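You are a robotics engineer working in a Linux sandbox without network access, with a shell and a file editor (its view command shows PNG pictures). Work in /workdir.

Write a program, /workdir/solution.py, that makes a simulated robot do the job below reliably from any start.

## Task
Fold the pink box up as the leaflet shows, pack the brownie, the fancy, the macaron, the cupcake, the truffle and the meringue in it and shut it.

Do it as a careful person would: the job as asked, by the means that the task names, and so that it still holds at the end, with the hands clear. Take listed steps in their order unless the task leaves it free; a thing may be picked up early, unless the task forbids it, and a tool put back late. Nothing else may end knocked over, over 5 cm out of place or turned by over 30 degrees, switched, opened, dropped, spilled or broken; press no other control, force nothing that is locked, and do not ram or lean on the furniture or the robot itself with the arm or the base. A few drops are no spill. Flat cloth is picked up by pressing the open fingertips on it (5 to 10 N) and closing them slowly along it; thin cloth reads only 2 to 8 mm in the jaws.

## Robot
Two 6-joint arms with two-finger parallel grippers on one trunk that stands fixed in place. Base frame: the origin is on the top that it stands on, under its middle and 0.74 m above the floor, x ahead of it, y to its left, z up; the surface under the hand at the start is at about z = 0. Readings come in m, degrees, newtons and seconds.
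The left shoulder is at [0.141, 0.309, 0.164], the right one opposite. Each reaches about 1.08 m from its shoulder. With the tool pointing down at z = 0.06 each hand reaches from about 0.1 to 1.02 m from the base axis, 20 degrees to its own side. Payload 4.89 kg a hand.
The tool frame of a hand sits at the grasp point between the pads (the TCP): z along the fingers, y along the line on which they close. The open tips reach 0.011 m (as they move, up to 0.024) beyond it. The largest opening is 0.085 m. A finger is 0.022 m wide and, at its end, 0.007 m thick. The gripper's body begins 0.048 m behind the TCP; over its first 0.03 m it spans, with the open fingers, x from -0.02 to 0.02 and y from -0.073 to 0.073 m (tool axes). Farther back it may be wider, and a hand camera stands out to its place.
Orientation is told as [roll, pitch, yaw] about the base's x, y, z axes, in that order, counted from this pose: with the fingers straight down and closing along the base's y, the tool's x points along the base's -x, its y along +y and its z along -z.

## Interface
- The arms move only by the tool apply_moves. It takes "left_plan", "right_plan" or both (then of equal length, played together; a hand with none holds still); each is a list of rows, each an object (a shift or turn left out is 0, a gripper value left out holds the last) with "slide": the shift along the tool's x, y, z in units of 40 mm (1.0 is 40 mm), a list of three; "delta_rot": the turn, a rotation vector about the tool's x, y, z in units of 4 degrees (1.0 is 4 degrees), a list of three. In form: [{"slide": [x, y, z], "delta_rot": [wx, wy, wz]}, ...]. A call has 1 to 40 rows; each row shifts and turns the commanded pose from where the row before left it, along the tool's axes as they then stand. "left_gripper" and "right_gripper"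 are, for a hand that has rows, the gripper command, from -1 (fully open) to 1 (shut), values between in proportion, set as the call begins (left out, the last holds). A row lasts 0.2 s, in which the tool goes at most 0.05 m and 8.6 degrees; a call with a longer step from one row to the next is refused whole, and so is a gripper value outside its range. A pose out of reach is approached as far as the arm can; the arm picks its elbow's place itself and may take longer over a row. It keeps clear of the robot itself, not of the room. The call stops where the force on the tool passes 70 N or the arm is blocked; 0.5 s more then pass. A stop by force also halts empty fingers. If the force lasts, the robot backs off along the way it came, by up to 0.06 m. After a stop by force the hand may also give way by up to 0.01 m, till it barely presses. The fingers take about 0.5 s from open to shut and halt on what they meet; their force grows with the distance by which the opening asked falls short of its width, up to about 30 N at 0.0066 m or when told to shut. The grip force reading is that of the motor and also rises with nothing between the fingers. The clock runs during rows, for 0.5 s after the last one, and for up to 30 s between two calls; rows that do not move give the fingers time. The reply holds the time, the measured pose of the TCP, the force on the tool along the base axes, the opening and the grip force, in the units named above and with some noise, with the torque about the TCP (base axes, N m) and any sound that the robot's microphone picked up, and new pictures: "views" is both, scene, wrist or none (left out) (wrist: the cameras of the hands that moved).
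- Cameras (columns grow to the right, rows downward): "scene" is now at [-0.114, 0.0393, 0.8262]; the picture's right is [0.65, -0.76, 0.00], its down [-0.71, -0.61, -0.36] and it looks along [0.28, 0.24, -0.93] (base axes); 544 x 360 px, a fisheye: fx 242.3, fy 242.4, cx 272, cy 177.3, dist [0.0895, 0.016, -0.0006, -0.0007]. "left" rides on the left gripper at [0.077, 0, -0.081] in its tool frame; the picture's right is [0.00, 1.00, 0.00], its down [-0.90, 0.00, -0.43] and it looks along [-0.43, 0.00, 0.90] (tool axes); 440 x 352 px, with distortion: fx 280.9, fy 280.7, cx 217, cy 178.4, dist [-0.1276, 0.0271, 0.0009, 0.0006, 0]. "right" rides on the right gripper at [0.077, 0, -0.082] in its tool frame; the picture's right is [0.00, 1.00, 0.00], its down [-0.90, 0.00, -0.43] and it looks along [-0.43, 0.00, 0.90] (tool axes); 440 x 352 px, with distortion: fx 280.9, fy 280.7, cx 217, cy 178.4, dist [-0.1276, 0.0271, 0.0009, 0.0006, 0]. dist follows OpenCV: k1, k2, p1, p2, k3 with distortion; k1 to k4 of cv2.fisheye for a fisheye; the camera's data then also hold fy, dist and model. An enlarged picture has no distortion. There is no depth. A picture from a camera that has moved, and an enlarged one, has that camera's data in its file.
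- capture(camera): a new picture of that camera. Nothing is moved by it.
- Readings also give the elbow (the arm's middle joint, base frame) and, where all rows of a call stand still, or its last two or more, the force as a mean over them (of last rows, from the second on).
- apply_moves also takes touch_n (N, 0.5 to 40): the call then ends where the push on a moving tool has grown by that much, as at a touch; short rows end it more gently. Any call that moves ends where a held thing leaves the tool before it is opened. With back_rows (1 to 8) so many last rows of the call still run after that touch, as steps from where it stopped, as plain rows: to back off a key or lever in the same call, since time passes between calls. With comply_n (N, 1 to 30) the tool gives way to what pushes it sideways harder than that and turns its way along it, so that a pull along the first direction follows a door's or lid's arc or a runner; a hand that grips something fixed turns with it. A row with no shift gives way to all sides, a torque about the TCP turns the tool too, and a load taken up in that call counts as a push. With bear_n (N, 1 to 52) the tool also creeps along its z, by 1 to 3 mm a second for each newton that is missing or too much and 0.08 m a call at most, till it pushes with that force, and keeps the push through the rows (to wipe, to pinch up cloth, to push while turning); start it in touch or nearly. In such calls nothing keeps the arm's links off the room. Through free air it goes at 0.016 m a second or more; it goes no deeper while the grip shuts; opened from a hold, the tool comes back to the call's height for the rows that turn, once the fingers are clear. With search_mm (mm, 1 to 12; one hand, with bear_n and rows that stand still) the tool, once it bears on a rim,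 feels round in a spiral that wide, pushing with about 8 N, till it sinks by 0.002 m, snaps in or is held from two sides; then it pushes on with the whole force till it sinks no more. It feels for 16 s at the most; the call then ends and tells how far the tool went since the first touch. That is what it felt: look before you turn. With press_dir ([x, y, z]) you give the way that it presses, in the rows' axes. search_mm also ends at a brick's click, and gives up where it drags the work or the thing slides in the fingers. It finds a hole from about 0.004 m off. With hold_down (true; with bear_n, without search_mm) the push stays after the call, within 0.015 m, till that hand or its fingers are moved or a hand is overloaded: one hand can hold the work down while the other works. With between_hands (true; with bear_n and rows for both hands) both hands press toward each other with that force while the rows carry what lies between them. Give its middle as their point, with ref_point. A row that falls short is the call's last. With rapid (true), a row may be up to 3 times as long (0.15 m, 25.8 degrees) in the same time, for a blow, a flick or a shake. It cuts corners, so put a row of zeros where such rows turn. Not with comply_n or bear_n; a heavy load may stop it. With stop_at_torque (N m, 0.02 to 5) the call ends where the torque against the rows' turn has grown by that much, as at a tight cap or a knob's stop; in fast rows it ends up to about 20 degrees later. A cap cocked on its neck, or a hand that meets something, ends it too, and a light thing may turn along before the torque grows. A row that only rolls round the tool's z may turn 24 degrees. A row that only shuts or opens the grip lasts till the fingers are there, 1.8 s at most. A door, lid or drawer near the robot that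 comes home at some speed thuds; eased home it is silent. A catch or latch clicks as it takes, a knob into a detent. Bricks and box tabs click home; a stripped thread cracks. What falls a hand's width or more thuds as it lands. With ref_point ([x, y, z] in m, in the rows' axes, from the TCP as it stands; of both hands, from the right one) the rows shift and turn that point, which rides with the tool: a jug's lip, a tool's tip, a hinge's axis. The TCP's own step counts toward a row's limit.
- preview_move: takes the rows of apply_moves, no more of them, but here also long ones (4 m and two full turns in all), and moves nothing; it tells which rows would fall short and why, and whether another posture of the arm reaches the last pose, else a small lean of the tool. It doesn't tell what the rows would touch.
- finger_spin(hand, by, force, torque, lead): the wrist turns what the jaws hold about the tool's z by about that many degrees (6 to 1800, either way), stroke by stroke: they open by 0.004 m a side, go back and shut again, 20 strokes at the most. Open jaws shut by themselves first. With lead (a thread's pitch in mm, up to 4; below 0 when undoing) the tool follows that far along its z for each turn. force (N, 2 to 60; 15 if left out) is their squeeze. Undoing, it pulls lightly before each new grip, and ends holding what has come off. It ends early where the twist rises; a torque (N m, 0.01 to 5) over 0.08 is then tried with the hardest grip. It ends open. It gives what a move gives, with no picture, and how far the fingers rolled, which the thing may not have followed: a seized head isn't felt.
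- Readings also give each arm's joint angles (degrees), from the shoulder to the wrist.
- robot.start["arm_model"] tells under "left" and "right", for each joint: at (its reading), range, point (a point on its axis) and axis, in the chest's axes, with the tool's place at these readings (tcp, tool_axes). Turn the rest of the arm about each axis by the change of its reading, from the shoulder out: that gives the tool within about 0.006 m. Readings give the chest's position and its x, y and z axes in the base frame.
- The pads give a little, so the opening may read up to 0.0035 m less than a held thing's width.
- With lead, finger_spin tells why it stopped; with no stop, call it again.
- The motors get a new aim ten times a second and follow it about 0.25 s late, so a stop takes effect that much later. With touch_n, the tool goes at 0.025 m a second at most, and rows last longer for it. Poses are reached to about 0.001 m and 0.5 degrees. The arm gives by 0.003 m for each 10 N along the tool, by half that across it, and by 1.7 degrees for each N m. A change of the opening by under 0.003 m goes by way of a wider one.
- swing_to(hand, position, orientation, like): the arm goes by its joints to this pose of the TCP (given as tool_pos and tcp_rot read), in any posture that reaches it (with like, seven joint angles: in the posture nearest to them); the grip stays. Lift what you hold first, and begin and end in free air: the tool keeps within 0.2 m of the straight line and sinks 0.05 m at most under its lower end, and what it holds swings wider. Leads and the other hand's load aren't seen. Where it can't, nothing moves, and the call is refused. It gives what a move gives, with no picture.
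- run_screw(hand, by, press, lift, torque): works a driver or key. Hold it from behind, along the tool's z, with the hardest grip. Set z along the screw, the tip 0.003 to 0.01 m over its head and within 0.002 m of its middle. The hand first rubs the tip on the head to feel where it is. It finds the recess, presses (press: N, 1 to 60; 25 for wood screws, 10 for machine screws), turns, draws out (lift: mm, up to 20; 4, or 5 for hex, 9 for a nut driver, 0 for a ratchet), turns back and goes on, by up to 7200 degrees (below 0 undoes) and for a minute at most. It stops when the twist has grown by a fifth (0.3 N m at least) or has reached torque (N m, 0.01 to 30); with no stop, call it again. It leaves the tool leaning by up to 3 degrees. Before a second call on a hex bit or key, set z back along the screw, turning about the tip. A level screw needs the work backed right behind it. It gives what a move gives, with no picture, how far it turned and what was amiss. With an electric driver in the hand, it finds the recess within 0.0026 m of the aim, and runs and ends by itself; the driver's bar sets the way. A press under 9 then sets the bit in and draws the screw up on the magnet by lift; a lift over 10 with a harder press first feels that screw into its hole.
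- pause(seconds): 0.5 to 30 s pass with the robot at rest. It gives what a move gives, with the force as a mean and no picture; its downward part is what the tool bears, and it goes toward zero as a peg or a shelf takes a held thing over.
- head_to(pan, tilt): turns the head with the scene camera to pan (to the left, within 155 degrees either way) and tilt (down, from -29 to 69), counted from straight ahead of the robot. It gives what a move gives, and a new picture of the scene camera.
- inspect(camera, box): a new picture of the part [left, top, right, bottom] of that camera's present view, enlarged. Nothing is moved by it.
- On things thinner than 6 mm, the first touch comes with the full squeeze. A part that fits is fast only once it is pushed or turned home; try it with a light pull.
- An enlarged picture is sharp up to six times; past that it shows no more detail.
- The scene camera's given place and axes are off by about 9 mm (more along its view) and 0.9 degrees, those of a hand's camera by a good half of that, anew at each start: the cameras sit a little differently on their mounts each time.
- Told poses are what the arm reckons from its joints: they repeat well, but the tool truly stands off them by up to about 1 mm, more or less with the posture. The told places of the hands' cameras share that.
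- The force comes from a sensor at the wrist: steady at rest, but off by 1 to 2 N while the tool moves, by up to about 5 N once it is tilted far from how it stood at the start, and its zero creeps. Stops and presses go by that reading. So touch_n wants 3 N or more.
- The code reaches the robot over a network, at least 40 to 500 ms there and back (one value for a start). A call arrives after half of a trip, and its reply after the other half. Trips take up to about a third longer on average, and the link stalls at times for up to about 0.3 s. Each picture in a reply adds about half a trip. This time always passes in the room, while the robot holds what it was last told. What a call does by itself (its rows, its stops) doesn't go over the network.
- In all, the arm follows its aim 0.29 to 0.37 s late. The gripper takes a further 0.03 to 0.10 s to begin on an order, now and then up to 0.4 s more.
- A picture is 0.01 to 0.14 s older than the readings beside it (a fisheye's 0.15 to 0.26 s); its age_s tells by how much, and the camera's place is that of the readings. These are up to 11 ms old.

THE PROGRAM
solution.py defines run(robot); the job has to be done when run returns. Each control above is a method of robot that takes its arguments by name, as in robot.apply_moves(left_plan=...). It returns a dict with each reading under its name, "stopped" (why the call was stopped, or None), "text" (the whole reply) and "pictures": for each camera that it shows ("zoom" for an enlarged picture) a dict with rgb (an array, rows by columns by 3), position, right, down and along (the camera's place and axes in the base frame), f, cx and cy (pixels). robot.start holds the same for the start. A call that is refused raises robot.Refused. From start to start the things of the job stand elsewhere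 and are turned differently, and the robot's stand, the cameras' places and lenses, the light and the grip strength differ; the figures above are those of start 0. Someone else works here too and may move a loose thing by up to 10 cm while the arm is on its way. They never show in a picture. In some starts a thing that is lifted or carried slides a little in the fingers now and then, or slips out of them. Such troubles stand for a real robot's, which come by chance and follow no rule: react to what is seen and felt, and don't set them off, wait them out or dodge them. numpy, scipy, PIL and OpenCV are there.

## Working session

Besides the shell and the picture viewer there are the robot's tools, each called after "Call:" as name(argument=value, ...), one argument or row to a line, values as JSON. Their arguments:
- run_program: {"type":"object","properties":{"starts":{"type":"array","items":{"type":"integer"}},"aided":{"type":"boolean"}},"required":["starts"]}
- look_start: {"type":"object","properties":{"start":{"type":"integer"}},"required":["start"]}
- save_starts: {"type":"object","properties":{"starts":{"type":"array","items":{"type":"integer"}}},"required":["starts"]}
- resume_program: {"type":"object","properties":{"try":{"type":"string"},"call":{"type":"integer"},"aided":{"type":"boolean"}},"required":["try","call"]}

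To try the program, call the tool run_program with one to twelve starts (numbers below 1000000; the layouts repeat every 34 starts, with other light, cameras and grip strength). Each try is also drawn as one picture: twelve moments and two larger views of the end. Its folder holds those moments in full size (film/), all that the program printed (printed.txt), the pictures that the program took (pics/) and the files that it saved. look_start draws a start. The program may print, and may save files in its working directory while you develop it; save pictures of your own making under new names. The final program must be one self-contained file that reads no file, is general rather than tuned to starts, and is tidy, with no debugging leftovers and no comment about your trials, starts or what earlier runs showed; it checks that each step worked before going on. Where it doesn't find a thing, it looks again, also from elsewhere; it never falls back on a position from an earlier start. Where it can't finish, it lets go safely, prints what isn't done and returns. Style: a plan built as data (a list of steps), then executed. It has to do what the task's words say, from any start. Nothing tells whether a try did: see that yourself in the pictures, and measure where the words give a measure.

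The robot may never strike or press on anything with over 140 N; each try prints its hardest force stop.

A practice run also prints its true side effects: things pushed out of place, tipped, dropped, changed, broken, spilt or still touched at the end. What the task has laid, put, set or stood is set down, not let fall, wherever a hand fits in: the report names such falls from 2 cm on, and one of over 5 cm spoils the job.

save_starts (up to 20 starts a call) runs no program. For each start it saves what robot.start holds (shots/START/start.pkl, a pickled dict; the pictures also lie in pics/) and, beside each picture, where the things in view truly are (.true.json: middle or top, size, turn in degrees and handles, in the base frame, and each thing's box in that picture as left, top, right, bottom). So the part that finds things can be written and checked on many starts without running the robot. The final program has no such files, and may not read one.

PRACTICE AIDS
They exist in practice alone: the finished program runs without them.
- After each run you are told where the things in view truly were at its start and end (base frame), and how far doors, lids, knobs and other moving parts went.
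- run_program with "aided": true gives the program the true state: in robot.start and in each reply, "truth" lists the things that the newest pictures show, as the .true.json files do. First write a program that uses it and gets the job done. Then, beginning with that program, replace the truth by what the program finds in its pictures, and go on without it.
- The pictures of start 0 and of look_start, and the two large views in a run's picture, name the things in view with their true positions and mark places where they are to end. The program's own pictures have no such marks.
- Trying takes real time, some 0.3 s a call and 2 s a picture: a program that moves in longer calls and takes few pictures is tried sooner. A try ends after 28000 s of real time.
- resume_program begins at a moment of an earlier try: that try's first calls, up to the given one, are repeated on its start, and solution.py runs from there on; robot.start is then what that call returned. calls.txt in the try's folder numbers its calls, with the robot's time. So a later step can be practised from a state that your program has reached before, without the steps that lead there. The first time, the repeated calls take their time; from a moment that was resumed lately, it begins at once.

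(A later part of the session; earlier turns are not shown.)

Call:
run_program(
  starts=[24,25,26,27,28,29,30,31,32,33],
)

```text
start 24: the program ran to its end; ended at 929 s after 762 calls; force stops 0; side effects: none; picture: runs/084_start24/film.png
truly, at the start (base frame, m): pink box middle [0.059, -0.162, 0.001], turned 177.0 degrees; brownie middle [0.266, 0.258, 0.011], turned -40.0 degrees; pink box inside top [0.058, -0.163, 0.002], turned 177.0 degrees; macaron middle [0.034, 0.156, 0.012], turned -107.0 degrees; cupcake middle [0.539, 0.26, 0.018], turned -10.0 degrees; truffle middle [0.329, 0.54, 0.013], turned 11.0 degrees; meringue middle [0.328, 0.165, 0.016], turned -11.0 degrees; plug middle [0.25, 0.44, 0.014], turned -168.0 degrees; leaflet middle [0.41, -0.137, 0.133], turned -86.0 degrees; pink box left front ear middle [0.19, -0.062, 0.001], turned to -0.0 degrees (shut 90.0, open 0.0)
truly, at the end (base frame, m): pink box middle [0.136, -0.188, 0.001], turned 91.0 degrees; brownie middle [0.099, -0.136, 0.013], turned -179.0 degrees; pink box inside top [0.135, -0.188, 0.002], turned 91.0 degrees; fancy middle [0.1, -0.234, 0.014], turned 91.0 degrees; macaron middle [0.169, -0.14, 0.014], turned -60.0 degrees; cupcake middle [0.17, -0.234, 0.02], turned -144.0 degrees; truffle middle [0.329, 0.54, 0.013], turned 11.0 degrees; meringue middle [0.328, 0.165, 0.016], turned -11.0 degrees; pink box wall top middle [0.214, -0.187, 0.053], turned to 91.1 degrees (shut 90.0, open 0.0); pink box lid flap middle [-0.161, -0.191, 0.018], turned to 51.4 degrees (shut 90.0, open 0.0); pink box right side middle [0.135, -0.087, 0.027], turned to 90.4 degrees (shut 90.0, open 0.0); pink box inner wall middle [0.211, -0.187,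 0.027], turned to 88.1 degrees (shut 90.0, open 0.0); pink box front wall middle [0.216, -0.187, 0.027], turned to 89.5 degrees (shut 90.0, open 0.0); pink box right back ear middle [0.059, -0.116, 0.027], turned to 90.5 degrees (shut 90.0, open 0.0); pink box left lid wing middle [-0.074, -0.286, 0.021], turned to 93.0 degrees (shut 90.0, open 0.0); leaflet middle [0.41, -0.137, 0.133], turned -86.0 degrees
truly, parts that move: pink box left front ear turns from 90 (shut) to 0 (open) degrees: -0 at the start, -75.7 to 158.4 on the way, 89.6 at the end; pink box right back ear turns from 90 (shut) to 0 (open) degrees: 0 at the start, -79.5 to 158.4 on the way, 90.5 at the end; pink box right side turns from 90 (shut) to 0 (open) degrees: 0 at the start, 0 to 163.4 on the way, 90.4 at the end; pink box right lid wing turns from 90 (shut) to 0 (open) degrees: 0 at the start, 0 to 161.7 on the way, 93.6 at the end; pink box back wall turns from 90 (shut) to 0 (open) degrees: -0 at the start, -0.4 to 0.5 on the way, 0 at the end; pink box lid turns from 90 (shut) to 0 (open) degrees: 0 at the start, -0.1 to 0.2 on the way, -0 at the end; pink box right front ear turns from 90 (shut) to 0 (open) degrees: -0 at the start, -77.7 to 157.6 on the way, 89.6 at the end; pink box inner wall turns from 90 (shut) to 0 (open) degrees: -0 at the start, -0 to 95.6 on the way, 88.1 at the end
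Could not pack the truffle: the truffle is nowhere to be seen.
Could not pack the truffle: the truffle is nowhere to be seen.
Could not pack the truffle: the truffle is nowhere to be seen.
Could not pack the truffle: the truffle is nowhere to be seen.
Could not pack the truffle: the truffle is nowhere to be seen.
Not done: pack the truffle; pack the meringue; shut the lid; take the hands away

start 25: the program ran to its end; ended at 986 s after 767 calls; force stops 0; side effects: taste brownie broken; picture: runs/084_start25/film.png
truly, at the start (base frame, m): pink box middle [0.123, -0.195, 0.001], turned -179.0 degrees; brownie middle [0.15, 0.136, 0.011], turned 82.0 degrees; pink box inside top [0.123, -0.196, 0.002], turned -179.0 degrees; fancy middle [0.083, 0.145, 0.012], turned -126.0 degrees; macaron middle [0.48, 0.012, 0.012], turned 140.0 degrees; cupcake middle [0.45, 0.289, 0.018], turned 4.0 degrees; truffle middle [0.547, 0.232, 0.013], turned 65.0 degrees; meringue middle [0.477, 0.381, 0.016], turned 75.0 degrees; plug middle [0.25, 0.34, 0.014], turned -168.0 degrees; leaflet middle [0.41, -0.31, 0.133], turned -92.0 degrees; pink box left front ear middle [0.247, -0.086, 0.001], turned to -0.0 degrees (shut 90.0, open 0.0); pink box left side middle [0.25, -0.192, 0.001], turned to 0.0 degrees (shut 90.0, open 0.0)
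truly, at the end (base frame, m): pink box middle [0.107, -0.194, 0.001], turned 90.0 degrees; plug middle [0.25, 0.34, 0.014], turned -168.0 degrees; pink box left back ear middle [0.029, -0.267, 0.027], turned to 89.5 degrees (shut 90.0, open 0.0); pink box back wall middle [0.026, -0.193, 0.027], turned to 87.7 degrees (shut 90.0, open 0.0); pink box right back ear middle [0.03, -0.12, 0.027], turned to 89.5 degrees (shut 90.0, open 0.0); pink box lid middle [0.101, -0.194, 0.053], turned to 92.0 degrees (shut 90.0, open 0.0); pink box left lid wing middle [0.104, -0.29, 0.033], turned to 93.6 degrees (shut 90.0, open 0.0)
truly, parts that move: pink box left front ear turns from 90 (shut) to 0 (open) degrees: -0 at the start, -74 to 158.4 on the way, 90 at the end; pink box left side turns from 90 (shut) to 0 (open) degrees: 0 at the start, 0 to 162.1 on the way, 89.3 at the end; pink box right side turns from 90 (shut) to 0 (open) degrees: 0 at the start, 0 to 163.9 on the way, 89.3 at the end; pink box right front ear turns from 90 (shut) to 0 (open) degrees: -0 at the start, -79.3 to 157.5 on the way, 89.6 at the end; pink box right back ear turns from 90 (shut) to 0 (open) degrees: 0 at the start, -81.5 to 158.2 on the way, 89.5 at the end; pink box right lid wing turns from 90 (shut) to 0 (open) degrees: 0 at the start, 0 to 160.1 on the way, 92.7 at the end; pink box wall top turns from 90 (shut) to 0 (open) degrees: -0 at the start, -0.5 to 101.4 on the way, 88.6 at the end; pink box inner wall turns from 90 (shut) to 0 (open) degrees: -0 at the start, -0 to 99.8 on the way, 90.6 at the end
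The box is folded, packed and shut.

start 26: the program ran to its end; ended at 986 s after 741 calls; force stops 0; side effects: none; picture: runs/084_start26/film.png
truly, at the start (base frame, m): pink box middle [0.051, -0.193, 0.001], turned -166.0 degrees; brownie middle [0.214, 0.069, 0.011], turned -74.0 degrees; pink box inside top [0.051, -0.194, 0.002], turned -166.0 degrees; fancy middle [0.197, 0.14, 0.012], turned -49.0 degrees; macaron middle [0.391, 0.416, 0.012], turned -135.0 degrees; cupcake middle [0.568, 0.27, 0.018], turned 174.0 degrees; truffle middle [0.516, 0.41, 0.013], turned -108.0 degrees; meringue middle [0.548, 0.159, 0.016], turned -103.0 degrees; leaflet middle [0.488, -0.275, 0.133], turned -94.0 degrees; pink box left front ear middle [0.149, -0.06, 0.001], turned to -0.0 degrees (shut 90.0, open 0.0); pink box left side middle [0.175, -0.163, 0.001], turned to 0.0 degrees (shut 90.0, open 0.0); pink box left back ear middle [0.199, -0.265, 0.001], turned to 0.0 degrees (shut 90.0, open 0.0)
truly, at the end (base frame, m): plug middle [0.25, 0.34, 0.014], turned -168.0 degrees; pink box left back ear middle [0.03, -0.268, 0.027], turned to 89.5 degrees (shut 90.0, open 0.0); pink box back wall middle [0.027, -0.195, 0.027], turned to 87.7 degrees (shut 90.0, open 0.0); pink box right back ear middle [0.031, -0.122, 0.027], turned to 89.5 degrees (shut 90.0, open 0.0); pink box lid middle [0.102, -0.195, 0.053], turned to 92.3 degrees (shut 90.0, open 0.0); pink box left lid wing middle [0.106, -0.292, 0.033], turned to 93.3 degrees (shut 90.0, open 0.0)
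truly, parts that move: pink box left front ear turns from 90 (shut) to 0 (open) degrees: -0 at the start, -76.5 to 158.2 on the way, 90 at the end; pink box left side turns from 90 (shut) to 0 (open) degrees: 0 at the start, 0 to 163 on the way, 90.1 at the end; pink box left back ear turns from 90 (shut) to 0 (open) degrees: 0 at the start, -78.1 to 158 on the way, 89.5 at the end; pink box right side turns from 90 (shut) to 0 (open) degrees: 0 at the start, 0 to 163.3 on the way, 90.1 at the end; pink box right front ear turns from 90 (shut) to 0 (open) degrees: -0 at the start, -77.5 to 157.8 on the way, 89.6 at the end; pink box right back ear turns from 90 (shut) to 0 (open) degrees: 0 at the start, -79.3 to 158.5 on the way, 89.5 at the end; pink box right lid wing turns from 90 (shut) to 0 (open) degrees: 0 at the start, 0 to 159.4 on the way, 92.4 at the end; pink box front wall turns from 90 (shut) to 0 (open) degrees: -0 at the start, -2.9 to 90.5 on the way, 89.5 at the end
The box is folded, packed and shut.

start 27: the program ran to its end; ended at 1127 s after 830 calls; force stops 0; side effects: none; picture: runs/084_start27/film.png
truly, at the start (base frame, m): pink box middle [0.19, -0.215, 0.001], turned 160.0 degrees; brownie middle [0.091, 0.204, 0.011], turned 93.0 degrees; pink box inside top [0.19, -0.216, 0.002], turned 160.0 degrees; fancy middle [0.135, 0.117, 0.012], turned -31.0 degrees; macaron middle [0.364, 0.132, 0.012], turned -116.0 degrees; cupcake middle [0.476, 0.209, 0.018], turned 118.0 degrees; truffle middle [0.569, 0.231, 0.013], turned -9.0 degrees; meringue middle [0.289, 0.182, 0.016], turned -166.0 degrees; leaflet middle [0.489, -0.25, 0.133], turned -89.0 degrees; pink box left front ear middle [0.345, -0.157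, 0.001], turned to -0.0 degrees (shut 90.0, open 0.0); pink box inner wall middle [0.245, -0.062, 0.001], turned to -0.0 degrees (shut 90.0, open 0.0); pink box left side middle [0.31, -0.258, 0.001], turned to 0.0 degrees (shut 90.0, open 0.0); pink box wall top middle [0.235, -0.089, 0.001], turned to -0.0 degrees (shut 90.0, open 0.0); pink box front wall middle [0.226, -0.115, 0.001], turned to -0.0 degrees (shut 90.0, open 0.0); plug middle [0.25, 0.34, 0.014], turned -168.0 degrees; pink box left back ear middle [0.274, -0.356, 0.001], turned to 0.0 degrees (shut 90.0, open 0.0)
truly, at the end (base frame, m): pink box middle [0.109, -0.196, 0.001], turned 91.0 degrees; plug middle [0.25, 0.34, 0.014], turned -168.0 degrees; pink box left back ear middle [0.032, -0.27, 0.027], turned to 89.5 degrees (shut 90.0, open 0.0); pink box back wall middle [0.028, -0.196, 0.027], turned to 87.7 degrees (shut 90.0, open 0.0); pink box right back ear middle [0.03, -0.123, 0.027], turned to 89.5 degrees (shut 90.0, open 0.0); pink box lid middle [0.103, -0.196, 0.053], turned to 92.1 degrees (shut 90.0, open 0.0); pink box left lid wing middle [0.108, -0.292, 0.033], turned to 91.9 degrees (shut 90.0, open 0.0)
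truly, parts that move: pink box left front ear turns from 90 (shut) to 0 (open) degrees: -0 at the start, -75.5 to 157.7 on the way, 90 at the end; pink box inner wall turns from 90 (shut) to 0 (open) degrees: -0 at the start, -0 to 101.9 on the way, 89.2 at the end; pink box left side turns from 90 (shut) to 0 (open) degrees: 0 at the start, 0 to 162.6 on the way, 89.4 at the end; pink box wall top turns from 90 (shut) to 0 (open) degrees: -0 at the start, -0.6 to 101.9 on the way, 90 at the end; pink box front wall turns from 90 (shut) to 0 (open) degrees: -0 at the start, -1.8 to 90.5 on the way, 89.5 at the end; pink box left back ear turns from 90 (shut) to 0 (open) degrees: 0 at the start, -76.9 to 158.6 on the way, 89.5 at the end; pink box right back ear turns from 90 (shut) to 0 (open) degrees: 0 at the start, -79.5 to 158.1 on the way, 89.5 at the end; pink box right side turns from 90 (shut) to 0 (open) degrees: 0 at the start, 0 to 163.3 on the way, 89.4 at the end
Could not pack the fancy: the fancy has slipped out of the fingers.
The box is folded, packed and shut.

start 28: the program ran to its end; ended at 29 s after 29 calls; force stops 0; side effects: none; picture: runs/084_start28/film.png
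truly, at the start (base frame, m): pink box middle [0.107, 0.198, 0.001], turned -175.0 degrees; pink box inside top [0.107, 0.197, 0.002], turned -175.0 degrees; cupcake middle [0.494, 0.446, 0.018], turned -173.0 degrees; meringue middle [0.363, 0.641, 0.016], turned -108.0 degrees; leaflet middle [0.393, 0.143, 0.133], turned -90.0 degrees; pink box left lid wing middle [0.243, -0.001, 0.001], turned to 0.0 degrees (shut 90.0, open 0.0); pink box left back ear middle [0.242, 0.105, 0.001], turned to 0.0 degrees (shut 90.0, open 0.0); plug middle [0.25, 0.64, 0.014], turned -168.0 degrees; pink box left side middle [0.233, 0.21, 0.001], turned to 0.0 degrees (shut 90.0, open 0.0); pink box lid middle [0.126, -0.009, 0.001], turned to 0.0 degrees (shut 90.0, open 0.0); pink box lid flap middle [0.135, -0.106, 0.001], turned to 0.0 degrees (shut 90.0, open 0.0); pink box back wall middle [0.116, 0.093, 0.001], turned to -0.0 degrees (shut 90.0, open 0.0)
truly, at the end (base frame, m): pink box middle [0.107, 0.198, 0.001], turned -175.0 degrees; pink box inside top [0.107, 0.197, 0.002], turned -175.0 degrees; cupcake middle [0.494, 0.446, 0.018], turned -173.0 degrees; meringue middle [0.363, 0.641, 0.016], turned -108.0 degrees; plug middle [0.25, 0.64, 0.014], turned -168.0 degrees
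truly, parts that move: pink box left lid wing turns from 90 (shut) to 0 (open) degrees: 0 at the start, 0 to 0 on the way, 0 at the end; pink box left back ear turns from 90 (shut) to 0 (open) degrees: 0 at the start, 0 to 0 on the way, 0 at the end; pink box left side turns from 90 (shut) to 0 (open) degrees: 0 at the start, 0 to 0 on the way, 0 at the end; pink box lid turns from 90 (shut) to 0 (open) degrees: 0 at the start, 0 to 0 on the way, 0 at the end; pink box lid flap turns from 90 (shut) to 0 (open) degrees: 0 at the start, 0 to 0 on the way, 0 at the end; pink box back wall turns from 90 (shut) to 0 (open) degrees: -0 at the start, -0 to -0 on the way, -0 at the end
Could not find the things: the box does not show as it should.
Could not find the things: the box does not show as it should.
Could not find the things: the box does not show as it should.
Could not find the things: the box does not show as it should.
Could not find the things: the box does not show as it should.
Not done: find the things; measure the blank; make room for folding; fold the left side; fold the right side; fold the right front ear; fold the left back ear; fold the left front ear; fold the right back ear; raise and lock the front wall; fold the left lid wing; fold the right lid wing; fold the lid flap; pack the brownie; pack the fancy; pack the macaron; pack the cupcake; pack the truffle; pack the meringue; shut the lid; take the hands away

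start 29: the program ran to its end; ended at 948 s after 769 calls; force stops 0; side effects: none; picture: runs/084_start29/film.png
truly, at the start (base frame, m): pink box middle [0.011, -0.207, 0.001], turned 153.0 degrees; brownie middle [0.253, 0.27, 0.011], turned -41.0 degrees; pink box inside top [0.01, -0.208, 0.002], turned 153.0 degrees; fancy middle [0.185, 0.181, 0.012], turned 32.0 degrees; macaron middle [0.454, 0.049, 0.012], turned -143.0 degrees; cupcake middle [0.528, 0.293, 0.018], turned -162.0 degrees; truffle middle [0.317, 0.385, 0.013], turned 5.0 degrees; meringue middle [0.31, 0.176, 0.016], turned 134.0 degrees; leaflet middle [0.373, -0.289, 0.133], turned -108.0 degrees; pink box left front ear middle [0.172, -0.169, 0.001], turned to -0.0 degrees (shut 90.0, open 0.0)
truly, at the end (base frame, m): plug middle [0.2, 0.39, 0.014], turned -168.0 degrees; pink box back wall middle [0.026, -0.197, 0.027], turned to 87.7 degrees (shut 90.0, open 0.0); pink box right back ear middle [0.029, -0.124, 0.027], turned to 89.5 degrees (shut 90.0, open 0.0); pink box lid middle [0.101, -0.197, 0.053], turned to 92.1 degrees (shut 90.0, open 0.0); pink box left lid wing middle [0.105, -0.294, 0.033], turned to 92.2 degrees (shut 90.0, open 0.0)
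truly, parts that move: pink box left front ear turns from 90 (shut) to 0 (open) degrees: -0 at the start, -75.6 to 158.3 on the way, 90.2 at the end; pink box right back ear turns from 90 (shut) to 0 (open) degrees: 0 at the start, -79.9 to 157.9 on the way, 89.5 at the end; pink box right lid wing turns from 90 (shut) to 0 (open) degrees: 0 at the start, 0 to 161 on the way, 93.2 at the end; pink box right side turns from 90 (shut) to 0 (open) degrees: 0 at the start, 0 to 163.5 on the way, 90.1 at the end; pink box lid turns from 90 (shut) to 0 (open) degrees: -0 at the start, -0 to 92.1 on the way, 92.1 at the end; pink box back wall turns from 90 (shut) to 0 (open) degrees: -0 at the start, -2.1 to 90.5 on the way, 87.7 at the end; pink box lid flap turns from 90 (shut) to 0 (open) degrees: 0 at the start, 0 to 110.3 on the way, 87.7 at the end; pink box right front ear turns from 90 (shut) to 0 (open) degrees: -0 at the start, -78 to 157.8 on the way, 89.6 at the end
The box is folded, packed and shut.

start 30: the program ran to its end; ended at 955 s after 772 calls; force stops 0; side effects: none; picture: runs/084_start30/film.png
truly, at the start (base frame, m): pink box middle [0.132, -0.147, 0.001], turned -179.0 degrees; brownie middle [0.256, 0.091, 0.011], turned 13.0 degrees; pink box inside top [0.132, -0.149, 0.002], turned -179.0 degrees; fancy middle [0.254, 0.255, 0.012], turned 122.0 degrees; macaron middle [0.484, 0.108, 0.012], turned 45.0 degrees; cupcake middle [0.452, 0.408, 0.018], turned 147.0 degrees; truffle middle [0.535, 0.31, 0.013], turned 8.0 degrees; meringue middle [0.551, 0.214, 0.016], turned 152.0 degrees; leaflet middle [0.432, -0.232, 0.133], turned -94.0 degrees; plug middle [0.25, 0.34, 0.014], turned -168.0 degrees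; pink box left front ear middle [0.256, -0.038, 0.001], turned to -0.0 degrees (shut 90.0, open 0.0); pink box left side middle [0.259, -0.144, 0.001], turned to 0.0 degrees (shut 90.0, open 0.0)
truly, at the end (base frame, m): plug middle [0.25, 0.34, 0.014], turned -168.0 degrees; pink box back wall middle [0.028, -0.196, 0.027], turned to 87.7 degrees (shut 90.0, open 0.0); pink box right back ear middle [0.031, -0.123, 0.027], turned to 89.5 degrees (shut 90.0, open 0.0); pink box lid middle [0.103, -0.196, 0.053], turned to 92.3 degrees (shut 90.0, open 0.0); pink box left lid wing middle [0.107, -0.292, 0.033], turned to 93.0 degrees (shut 90.0, open 0.0)
truly, parts that move: pink box left front ear turns from 90 (shut) to 0 (open) degrees: -0 at the start, -74.4 to 158 on the way, 90.1 at the end; pink box left side turns from 90 (shut) to 0 (open) degrees: 0 at the start, 0 to 162.2 on the way, 90.1 at the end; pink box right back ear turns from 90 (shut) to 0 (open) degrees: 0 at the start, -81 to 158.5 on the way, 89.5 at the end; pink box right side turns from 90 (shut) to 0 (open) degrees: 0 at the start, 0 to 163.8 on the way, 90.5 at the end; pink box right front ear turns from 90 (shut) to 0 (open) degrees: -0 at the start, -78.9 to 159.7 on the way, 89.6 at the end; pink box right lid wing turns from 90 (shut) to 0 (open) degrees: 0 at the start, 0 to 161.9 on the way, 93.8 at the end; pink box wall top turns from 90 (shut) to 0 (open) degrees: -0 at the start, -0.6 to 101.4 on the way, 90.7 at the end; pink box inner wall turns from 90 (shut) to 0 (open) degrees: -0 at the start, -0 to 96.2 on the way, 88.5 at the end
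Could not fold the right front ear: the right front ear is not between the fingers.
The box is folded, packed and shut.

start 31: the program ran to its end; ended at 909 s after 747 calls; force stops 0; side effects: none; picture: runs/084_start31/film.png
truly, at the start (base frame, m): pink box middle [0.151, -0.176, 0.001], turned -177.0 degrees; brownie middle [0.403, 0.389, 0.011], turned 118.0 degrees; pink box inside top [0.151, -0.177, 0.002], turned -177.0 degrees; fancy middle [0.17, 0.079, 0.012], turned -171.0 degrees; macaron middle [0.335, 0.269, 0.012], turned -30.0 degrees; cupcake middle [0.558, 0.18, 0.018], turned -158.0 degrees; truffle middle [0.409, 0.061, 0.013], turned 108.0 degrees; meringue middle [0.371, 0.164, 0.016], turned -119.0 degrees; leaflet middle [0.426, -0.205, 0.133], turned -85.0 degrees; plug middle [0.25, 0.34, 0.014], turned -168.0 degrees; pink box left front ear middle [0.273, -0.064, 0.001], turned to -0.0 degrees (shut 90.0, open 0.0); pink box left side middle [0.278, -0.17, 0.001], turned to 0.0 degrees (shut 90.0, open 0.0); pink box left back ear middle [0.282, -0.275, 0.001], turned to 0.0 degrees (shut 90.0, open 0.0)
truly, at the end (base frame, m): plug middle [0.25, 0.34, 0.014], turned -168.0 degrees; pink box left back ear middle [0.029, -0.267, 0.027], turned to 89.5 degrees (shut 90.0, open 0.0); pink box back wall middle [0.026, -0.194, 0.027], turned to 87.7 degrees (shut 90.0, open 0.0); pink box right back ear middle [0.028, -0.121, 0.027], turned to 89.5 degrees (shut 90.0, open 0.0); pink box lid middle [0.101, -0.193, 0.053], turned to 92.6 degrees (shut 90.0, open 0.0); pink box left lid wing middle [0.105, -0.291, 0.032], turned to 90.9 degrees (shut 90.0, open 0.0)
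truly, parts that move: pink box left front ear turns from 90 (shut) to 0 (open) degrees: -0 at the start, -78 to 158.5 on the way, 90 at the end; pink box left side turns from 90 (shut) to 0 (open) degrees: 0 at the start, 0 to 163.5 on the way, 90.2 at the end; pink box left back ear turns from 90 (shut) to 0 (open) degrees: 0 at the start, -80 to 158.2 on the way, 89.5 at the end; pink box right side turns from 90 (shut) to 0 (open) degrees: 0 at the start, 0 to 163.5 on the way, 90.2 at the end; pink box right front ear turns from 90 (shut) to 0 (open) degrees: -0 at the start, -78 to 158.4 on the way, 89.6 at the end; pink box right back ear turns from 90 (shut) to 0 (open) degrees: 0 at the start, -79.9 to 158 on the way, 89.5 at the end; pink box right lid wing turns from 90 (shut) to 0 (open) degrees: 0 at the start, 0 to 160.9 on the way, 93.1 at the end; pink box wall top turns from 90 (shut) to 0 (open) degrees: -0 at the start, -0.4 to 99.7 on the way, 90.1 at the end
The box is folded, packed and shut.

start 32: the program ran to its end; ended at 1182 s after 885 calls; force stops 0; side effects: none; picture: runs/084_start32/film.png
truly, at the start (base frame, m): pink box middle [0.15, -0.233, 0.001], turned 168.0 degrees; brownie middle [0.37, 0.298, 0.011], turned -24.0 degrees; pink box inside top [0.15, -0.234, 0.002], turned 168.0 degrees; fancy middle [0.128, 0.257, 0.012], turned 4.0 degrees; macaron middle [0.051, 0.151, 0.012], turned -88.0 degrees; cupcake middle [0.58, 0.395, 0.018], turned -152.0 degrees; truffle middle [0.239, 0.233, 0.013], turned -46.0 degrees; meringue middle [0.505, 0.102, 0.016], turned 176.0 degrees; leaflet middle [0.487, -0.159, 0.133], turned -83.0 degrees; plug middle [0.25, 0.34, 0.014], turned -168.0 degrees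; pink box left front ear middle [0.297, -0.156, 0.001], turned to -0.0 degrees (shut 90.0, open 0.0); pink box inner wall middle [0.185, -0.074, 0.001], turned to -0.0 degrees (shut 90.0, open 0.0); pink box wall top middle [0.179, -0.102, 0.001], turned to -0.0 degrees (shut 90.0, open 0.0); pink box left side middle [0.274, -0.26, 0.001], turned to 0.0 degrees (shut 90.0, open 0.0); pink box front wall middle [0.173, -0.129, 0.001], turned to -0.0 degrees (shut 90.0, open 0.0)
truly, at the end (base frame, m): plug middle [0.25, 0.34, 0.014], turned -168.0 degrees; pink box left back ear middle [0.03, -0.27, 0.027], turned to 89.5 degrees (shut 90.0, open 0.0); pink box back wall middle [0.027, -0.197, 0.027], turned to 87.7 degrees (shut 90.0, open 0.0); pink box right back ear middle [0.03, -0.123, 0.027], turned to 89.5 degrees (shut 90.0, open 0.0); pink box lid middle [0.102, -0.197, 0.052], turned to 92.8 degrees (shut 90.0, open 0.0); pink box left lid wing middle [0.105, -0.293, 0.032], turned to 91.5 degrees (shut 90.0, open 0.0)
truly, parts that move: pink box left front ear turns from 90 (shut) to 0 (open) degrees: -0 at the start, -73.9 to 157.8 on the way, 90.3 at the end; pink box inner wall turns from 90 (shut) to 0 (open) degrees: -0 at the start, -0 to 96.8 on the way, 89.3 at the end; pink box wall top turns from 90 (shut) to 0 (open) degrees: -0 at the start, -0.6 to 101.9 on the way, 89.9 at the end; pink box left side turns from 90 (shut) to 0 (open) degrees: 0 at the start, 0 to 162 on the way, 90 at the end; pink box front wall turns from 90 (shut) to 0 (open) degrees: -0 at the start, -2.6 to 90.5 on the way, 89.5 at the end; pink box right side turns from 90 (shut) to 0 (open) degrees: 0 at the start, 0 to 163.9 on the way, 90.1 at the end;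 pink box right back ear turns from 90 (shut) to 0 (open) degrees: 0 at the start, -81.5 to 158.7 on the way, 89.5 at the end; pink box right lid wing turns from 90 (shut) to 0 (open) degrees: 0 at the start, 0 to 159 on the way, 92.2 at the end
Could not pack the brownie: the brownie has slipped out of the fingers.
Could not pack the brownie: the grip on the brownie does not get firm.
Could not pack the brownie: the grip on the brownie does not get firm.
The box is folded, packed and shut.

start 33: the program ran to its end; ended at 968 s after 794 calls; force stops 0; side effects: none; picture: runs/084_start33/film.png
truly, at the start (base frame, m): pink box middle [0.074, -0.235, 0.001], turned 141.0 degrees; brownie middle [0.446, 0.124, 0.011], turned -106.0 degrees; pink box inside top [0.073, -0.236, 0.002], turned 141.0 degrees; macaron middle [0.376, 0.098, 0.012], turned -150.0 degrees; cupcake middle [0.314, 0.009, 0.018], turned 32.0 degrees; truffle middle [0.487, 0.302, 0.013], turned -36.0 degrees; meringue middle [0.508, 0.164, 0.016], turned 6.0 degrees; leaflet middle [0.44, -0.283, 0.133], turned -80.0 degrees; plug middle [0.25, 0.34, 0.014], turned -168.0 degrees; pink box left front ear middle [0.239, -0.233, 0.001], turned to -0.0 degrees (shut 90.0, open 0.0); pink box inner wall middle [0.176, -0.109, 0.001], turned to -0.0 degrees (shut 90.0, open 0.0)
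truly, at the end (base frame, m): plug middle [0.25, 0.34, 0.014], turned -168.0 degrees; pink box left back ear middle [0.033, -0.269, 0.027], turned to 90.3 degrees (shut 90.0, open 0.0); pink box back wall middle [0.029, -0.196, 0.027], turned to 87.8 degrees (shut 90.0, open 0.0); pink box right back ear middle [0.032, -0.123, 0.027], turned to 90.4 degrees (shut 90.0, open 0.0); pink box lid middle [0.104, -0.196, 0.052], turned to 93.0 degrees (shut 90.0, open 0.0); pink box left lid wing middle [0.108, -0.292, 0.031], turned to 93.3 degrees (shut 90.0, open 0.0)
truly, parts that move: pink box left front ear turns from 90 (shut) to 0 (open) degrees: -0 at the start, -76.2 to 157.8 on the way, 90.4 at the end; pink box inner wall turns from 90 (shut) to 0 (open) degrees: -0 at the start, -0 to 105.9 on the way, 90.7 at the end; pink box right lid wing turns from 90 (shut) to 0 (open) degrees: 0 at the start, 0 to 163.2 on the way, 93.8 at the end; pink box right back ear turns from 90 (shut) to 0 (open) degrees: 0 at the start, -79.5 to 158.6 on the way, 90.4 at the end; pink box lid turns from 90 (shut) to 0 (open) degrees: -0 at the start, -0 to 93 on the way, 93 at the end; pink box right side turns from 90 (shut) to 0 (open) degrees: 0 at the start, 0 to 163.4 on the way, 90.4 at the end; pink box lid flap turns from 90 (shut) to 0 (open) degrees: 0 at the start, 0 to 108.5 on the way, 86.8 at the end; pink box back wall turns from 90 (shut) to 0 (open) degrees: -0 at the start, -0.3 to 90.5 on the way, 87.8 at the end
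The box is folded, packed and shut.
```

```bash
cd /workdir && wc -l src/*.py && ls runs | tail -12 && cat runs/084_start28/printed.txt | head -20 && cat runs/084_start24/printed.txt && cat runs/084_start25/printed.txt
```

```text
  261 src/a_geometry.py
  215 src/b_motion.py
  144 src/c_paths.py
  534 src/d_eyes.py
  526 src/e_job.py
   75 src/f_plan.py
 1755 total
083_start124
083_start125
084_start24
084_start25
084_start26
084_start27
084_start28
084_start29
084_start30
084_start31
084_start32
084_start33
Could not find the things: the box does not show as it should.
Could not find the things: the box does not show as it should.
Could not find the things: the box does not show as it should.
Could not find the things: the box does not show as it should.
Could not find the things: the box does not show as it should.
Not done: find the things; measure the blank; make room for folding; fold the left side; fold the right side; fold the right front ear; fold the left back ear; fold the left front ear; fold the right back ear; raise and lock the front wall; fold the left lid wing; fold the right lid wing; fold the lid flap; pack the brownie; pack the fancy; pack the macaron; pack the cupcake; pack the truffle; pack the meringue; shut the lid; take the hands away
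Could not pack the truffle: the truffle is nowhere to be seen.
Could not pack the truffle: the truffle is nowhere to be seen.
Could not pack the truffle: the truffle is nowhere to be seen.
Could not pack the truffle: the truffle is nowhere to be seen.
Could not pack the truffle: the truffle is nowhere to be seen.
Not done: pack the truffle; pack the meringue; shut the lid; take the hands away
The box is folded, packed and shut.
```

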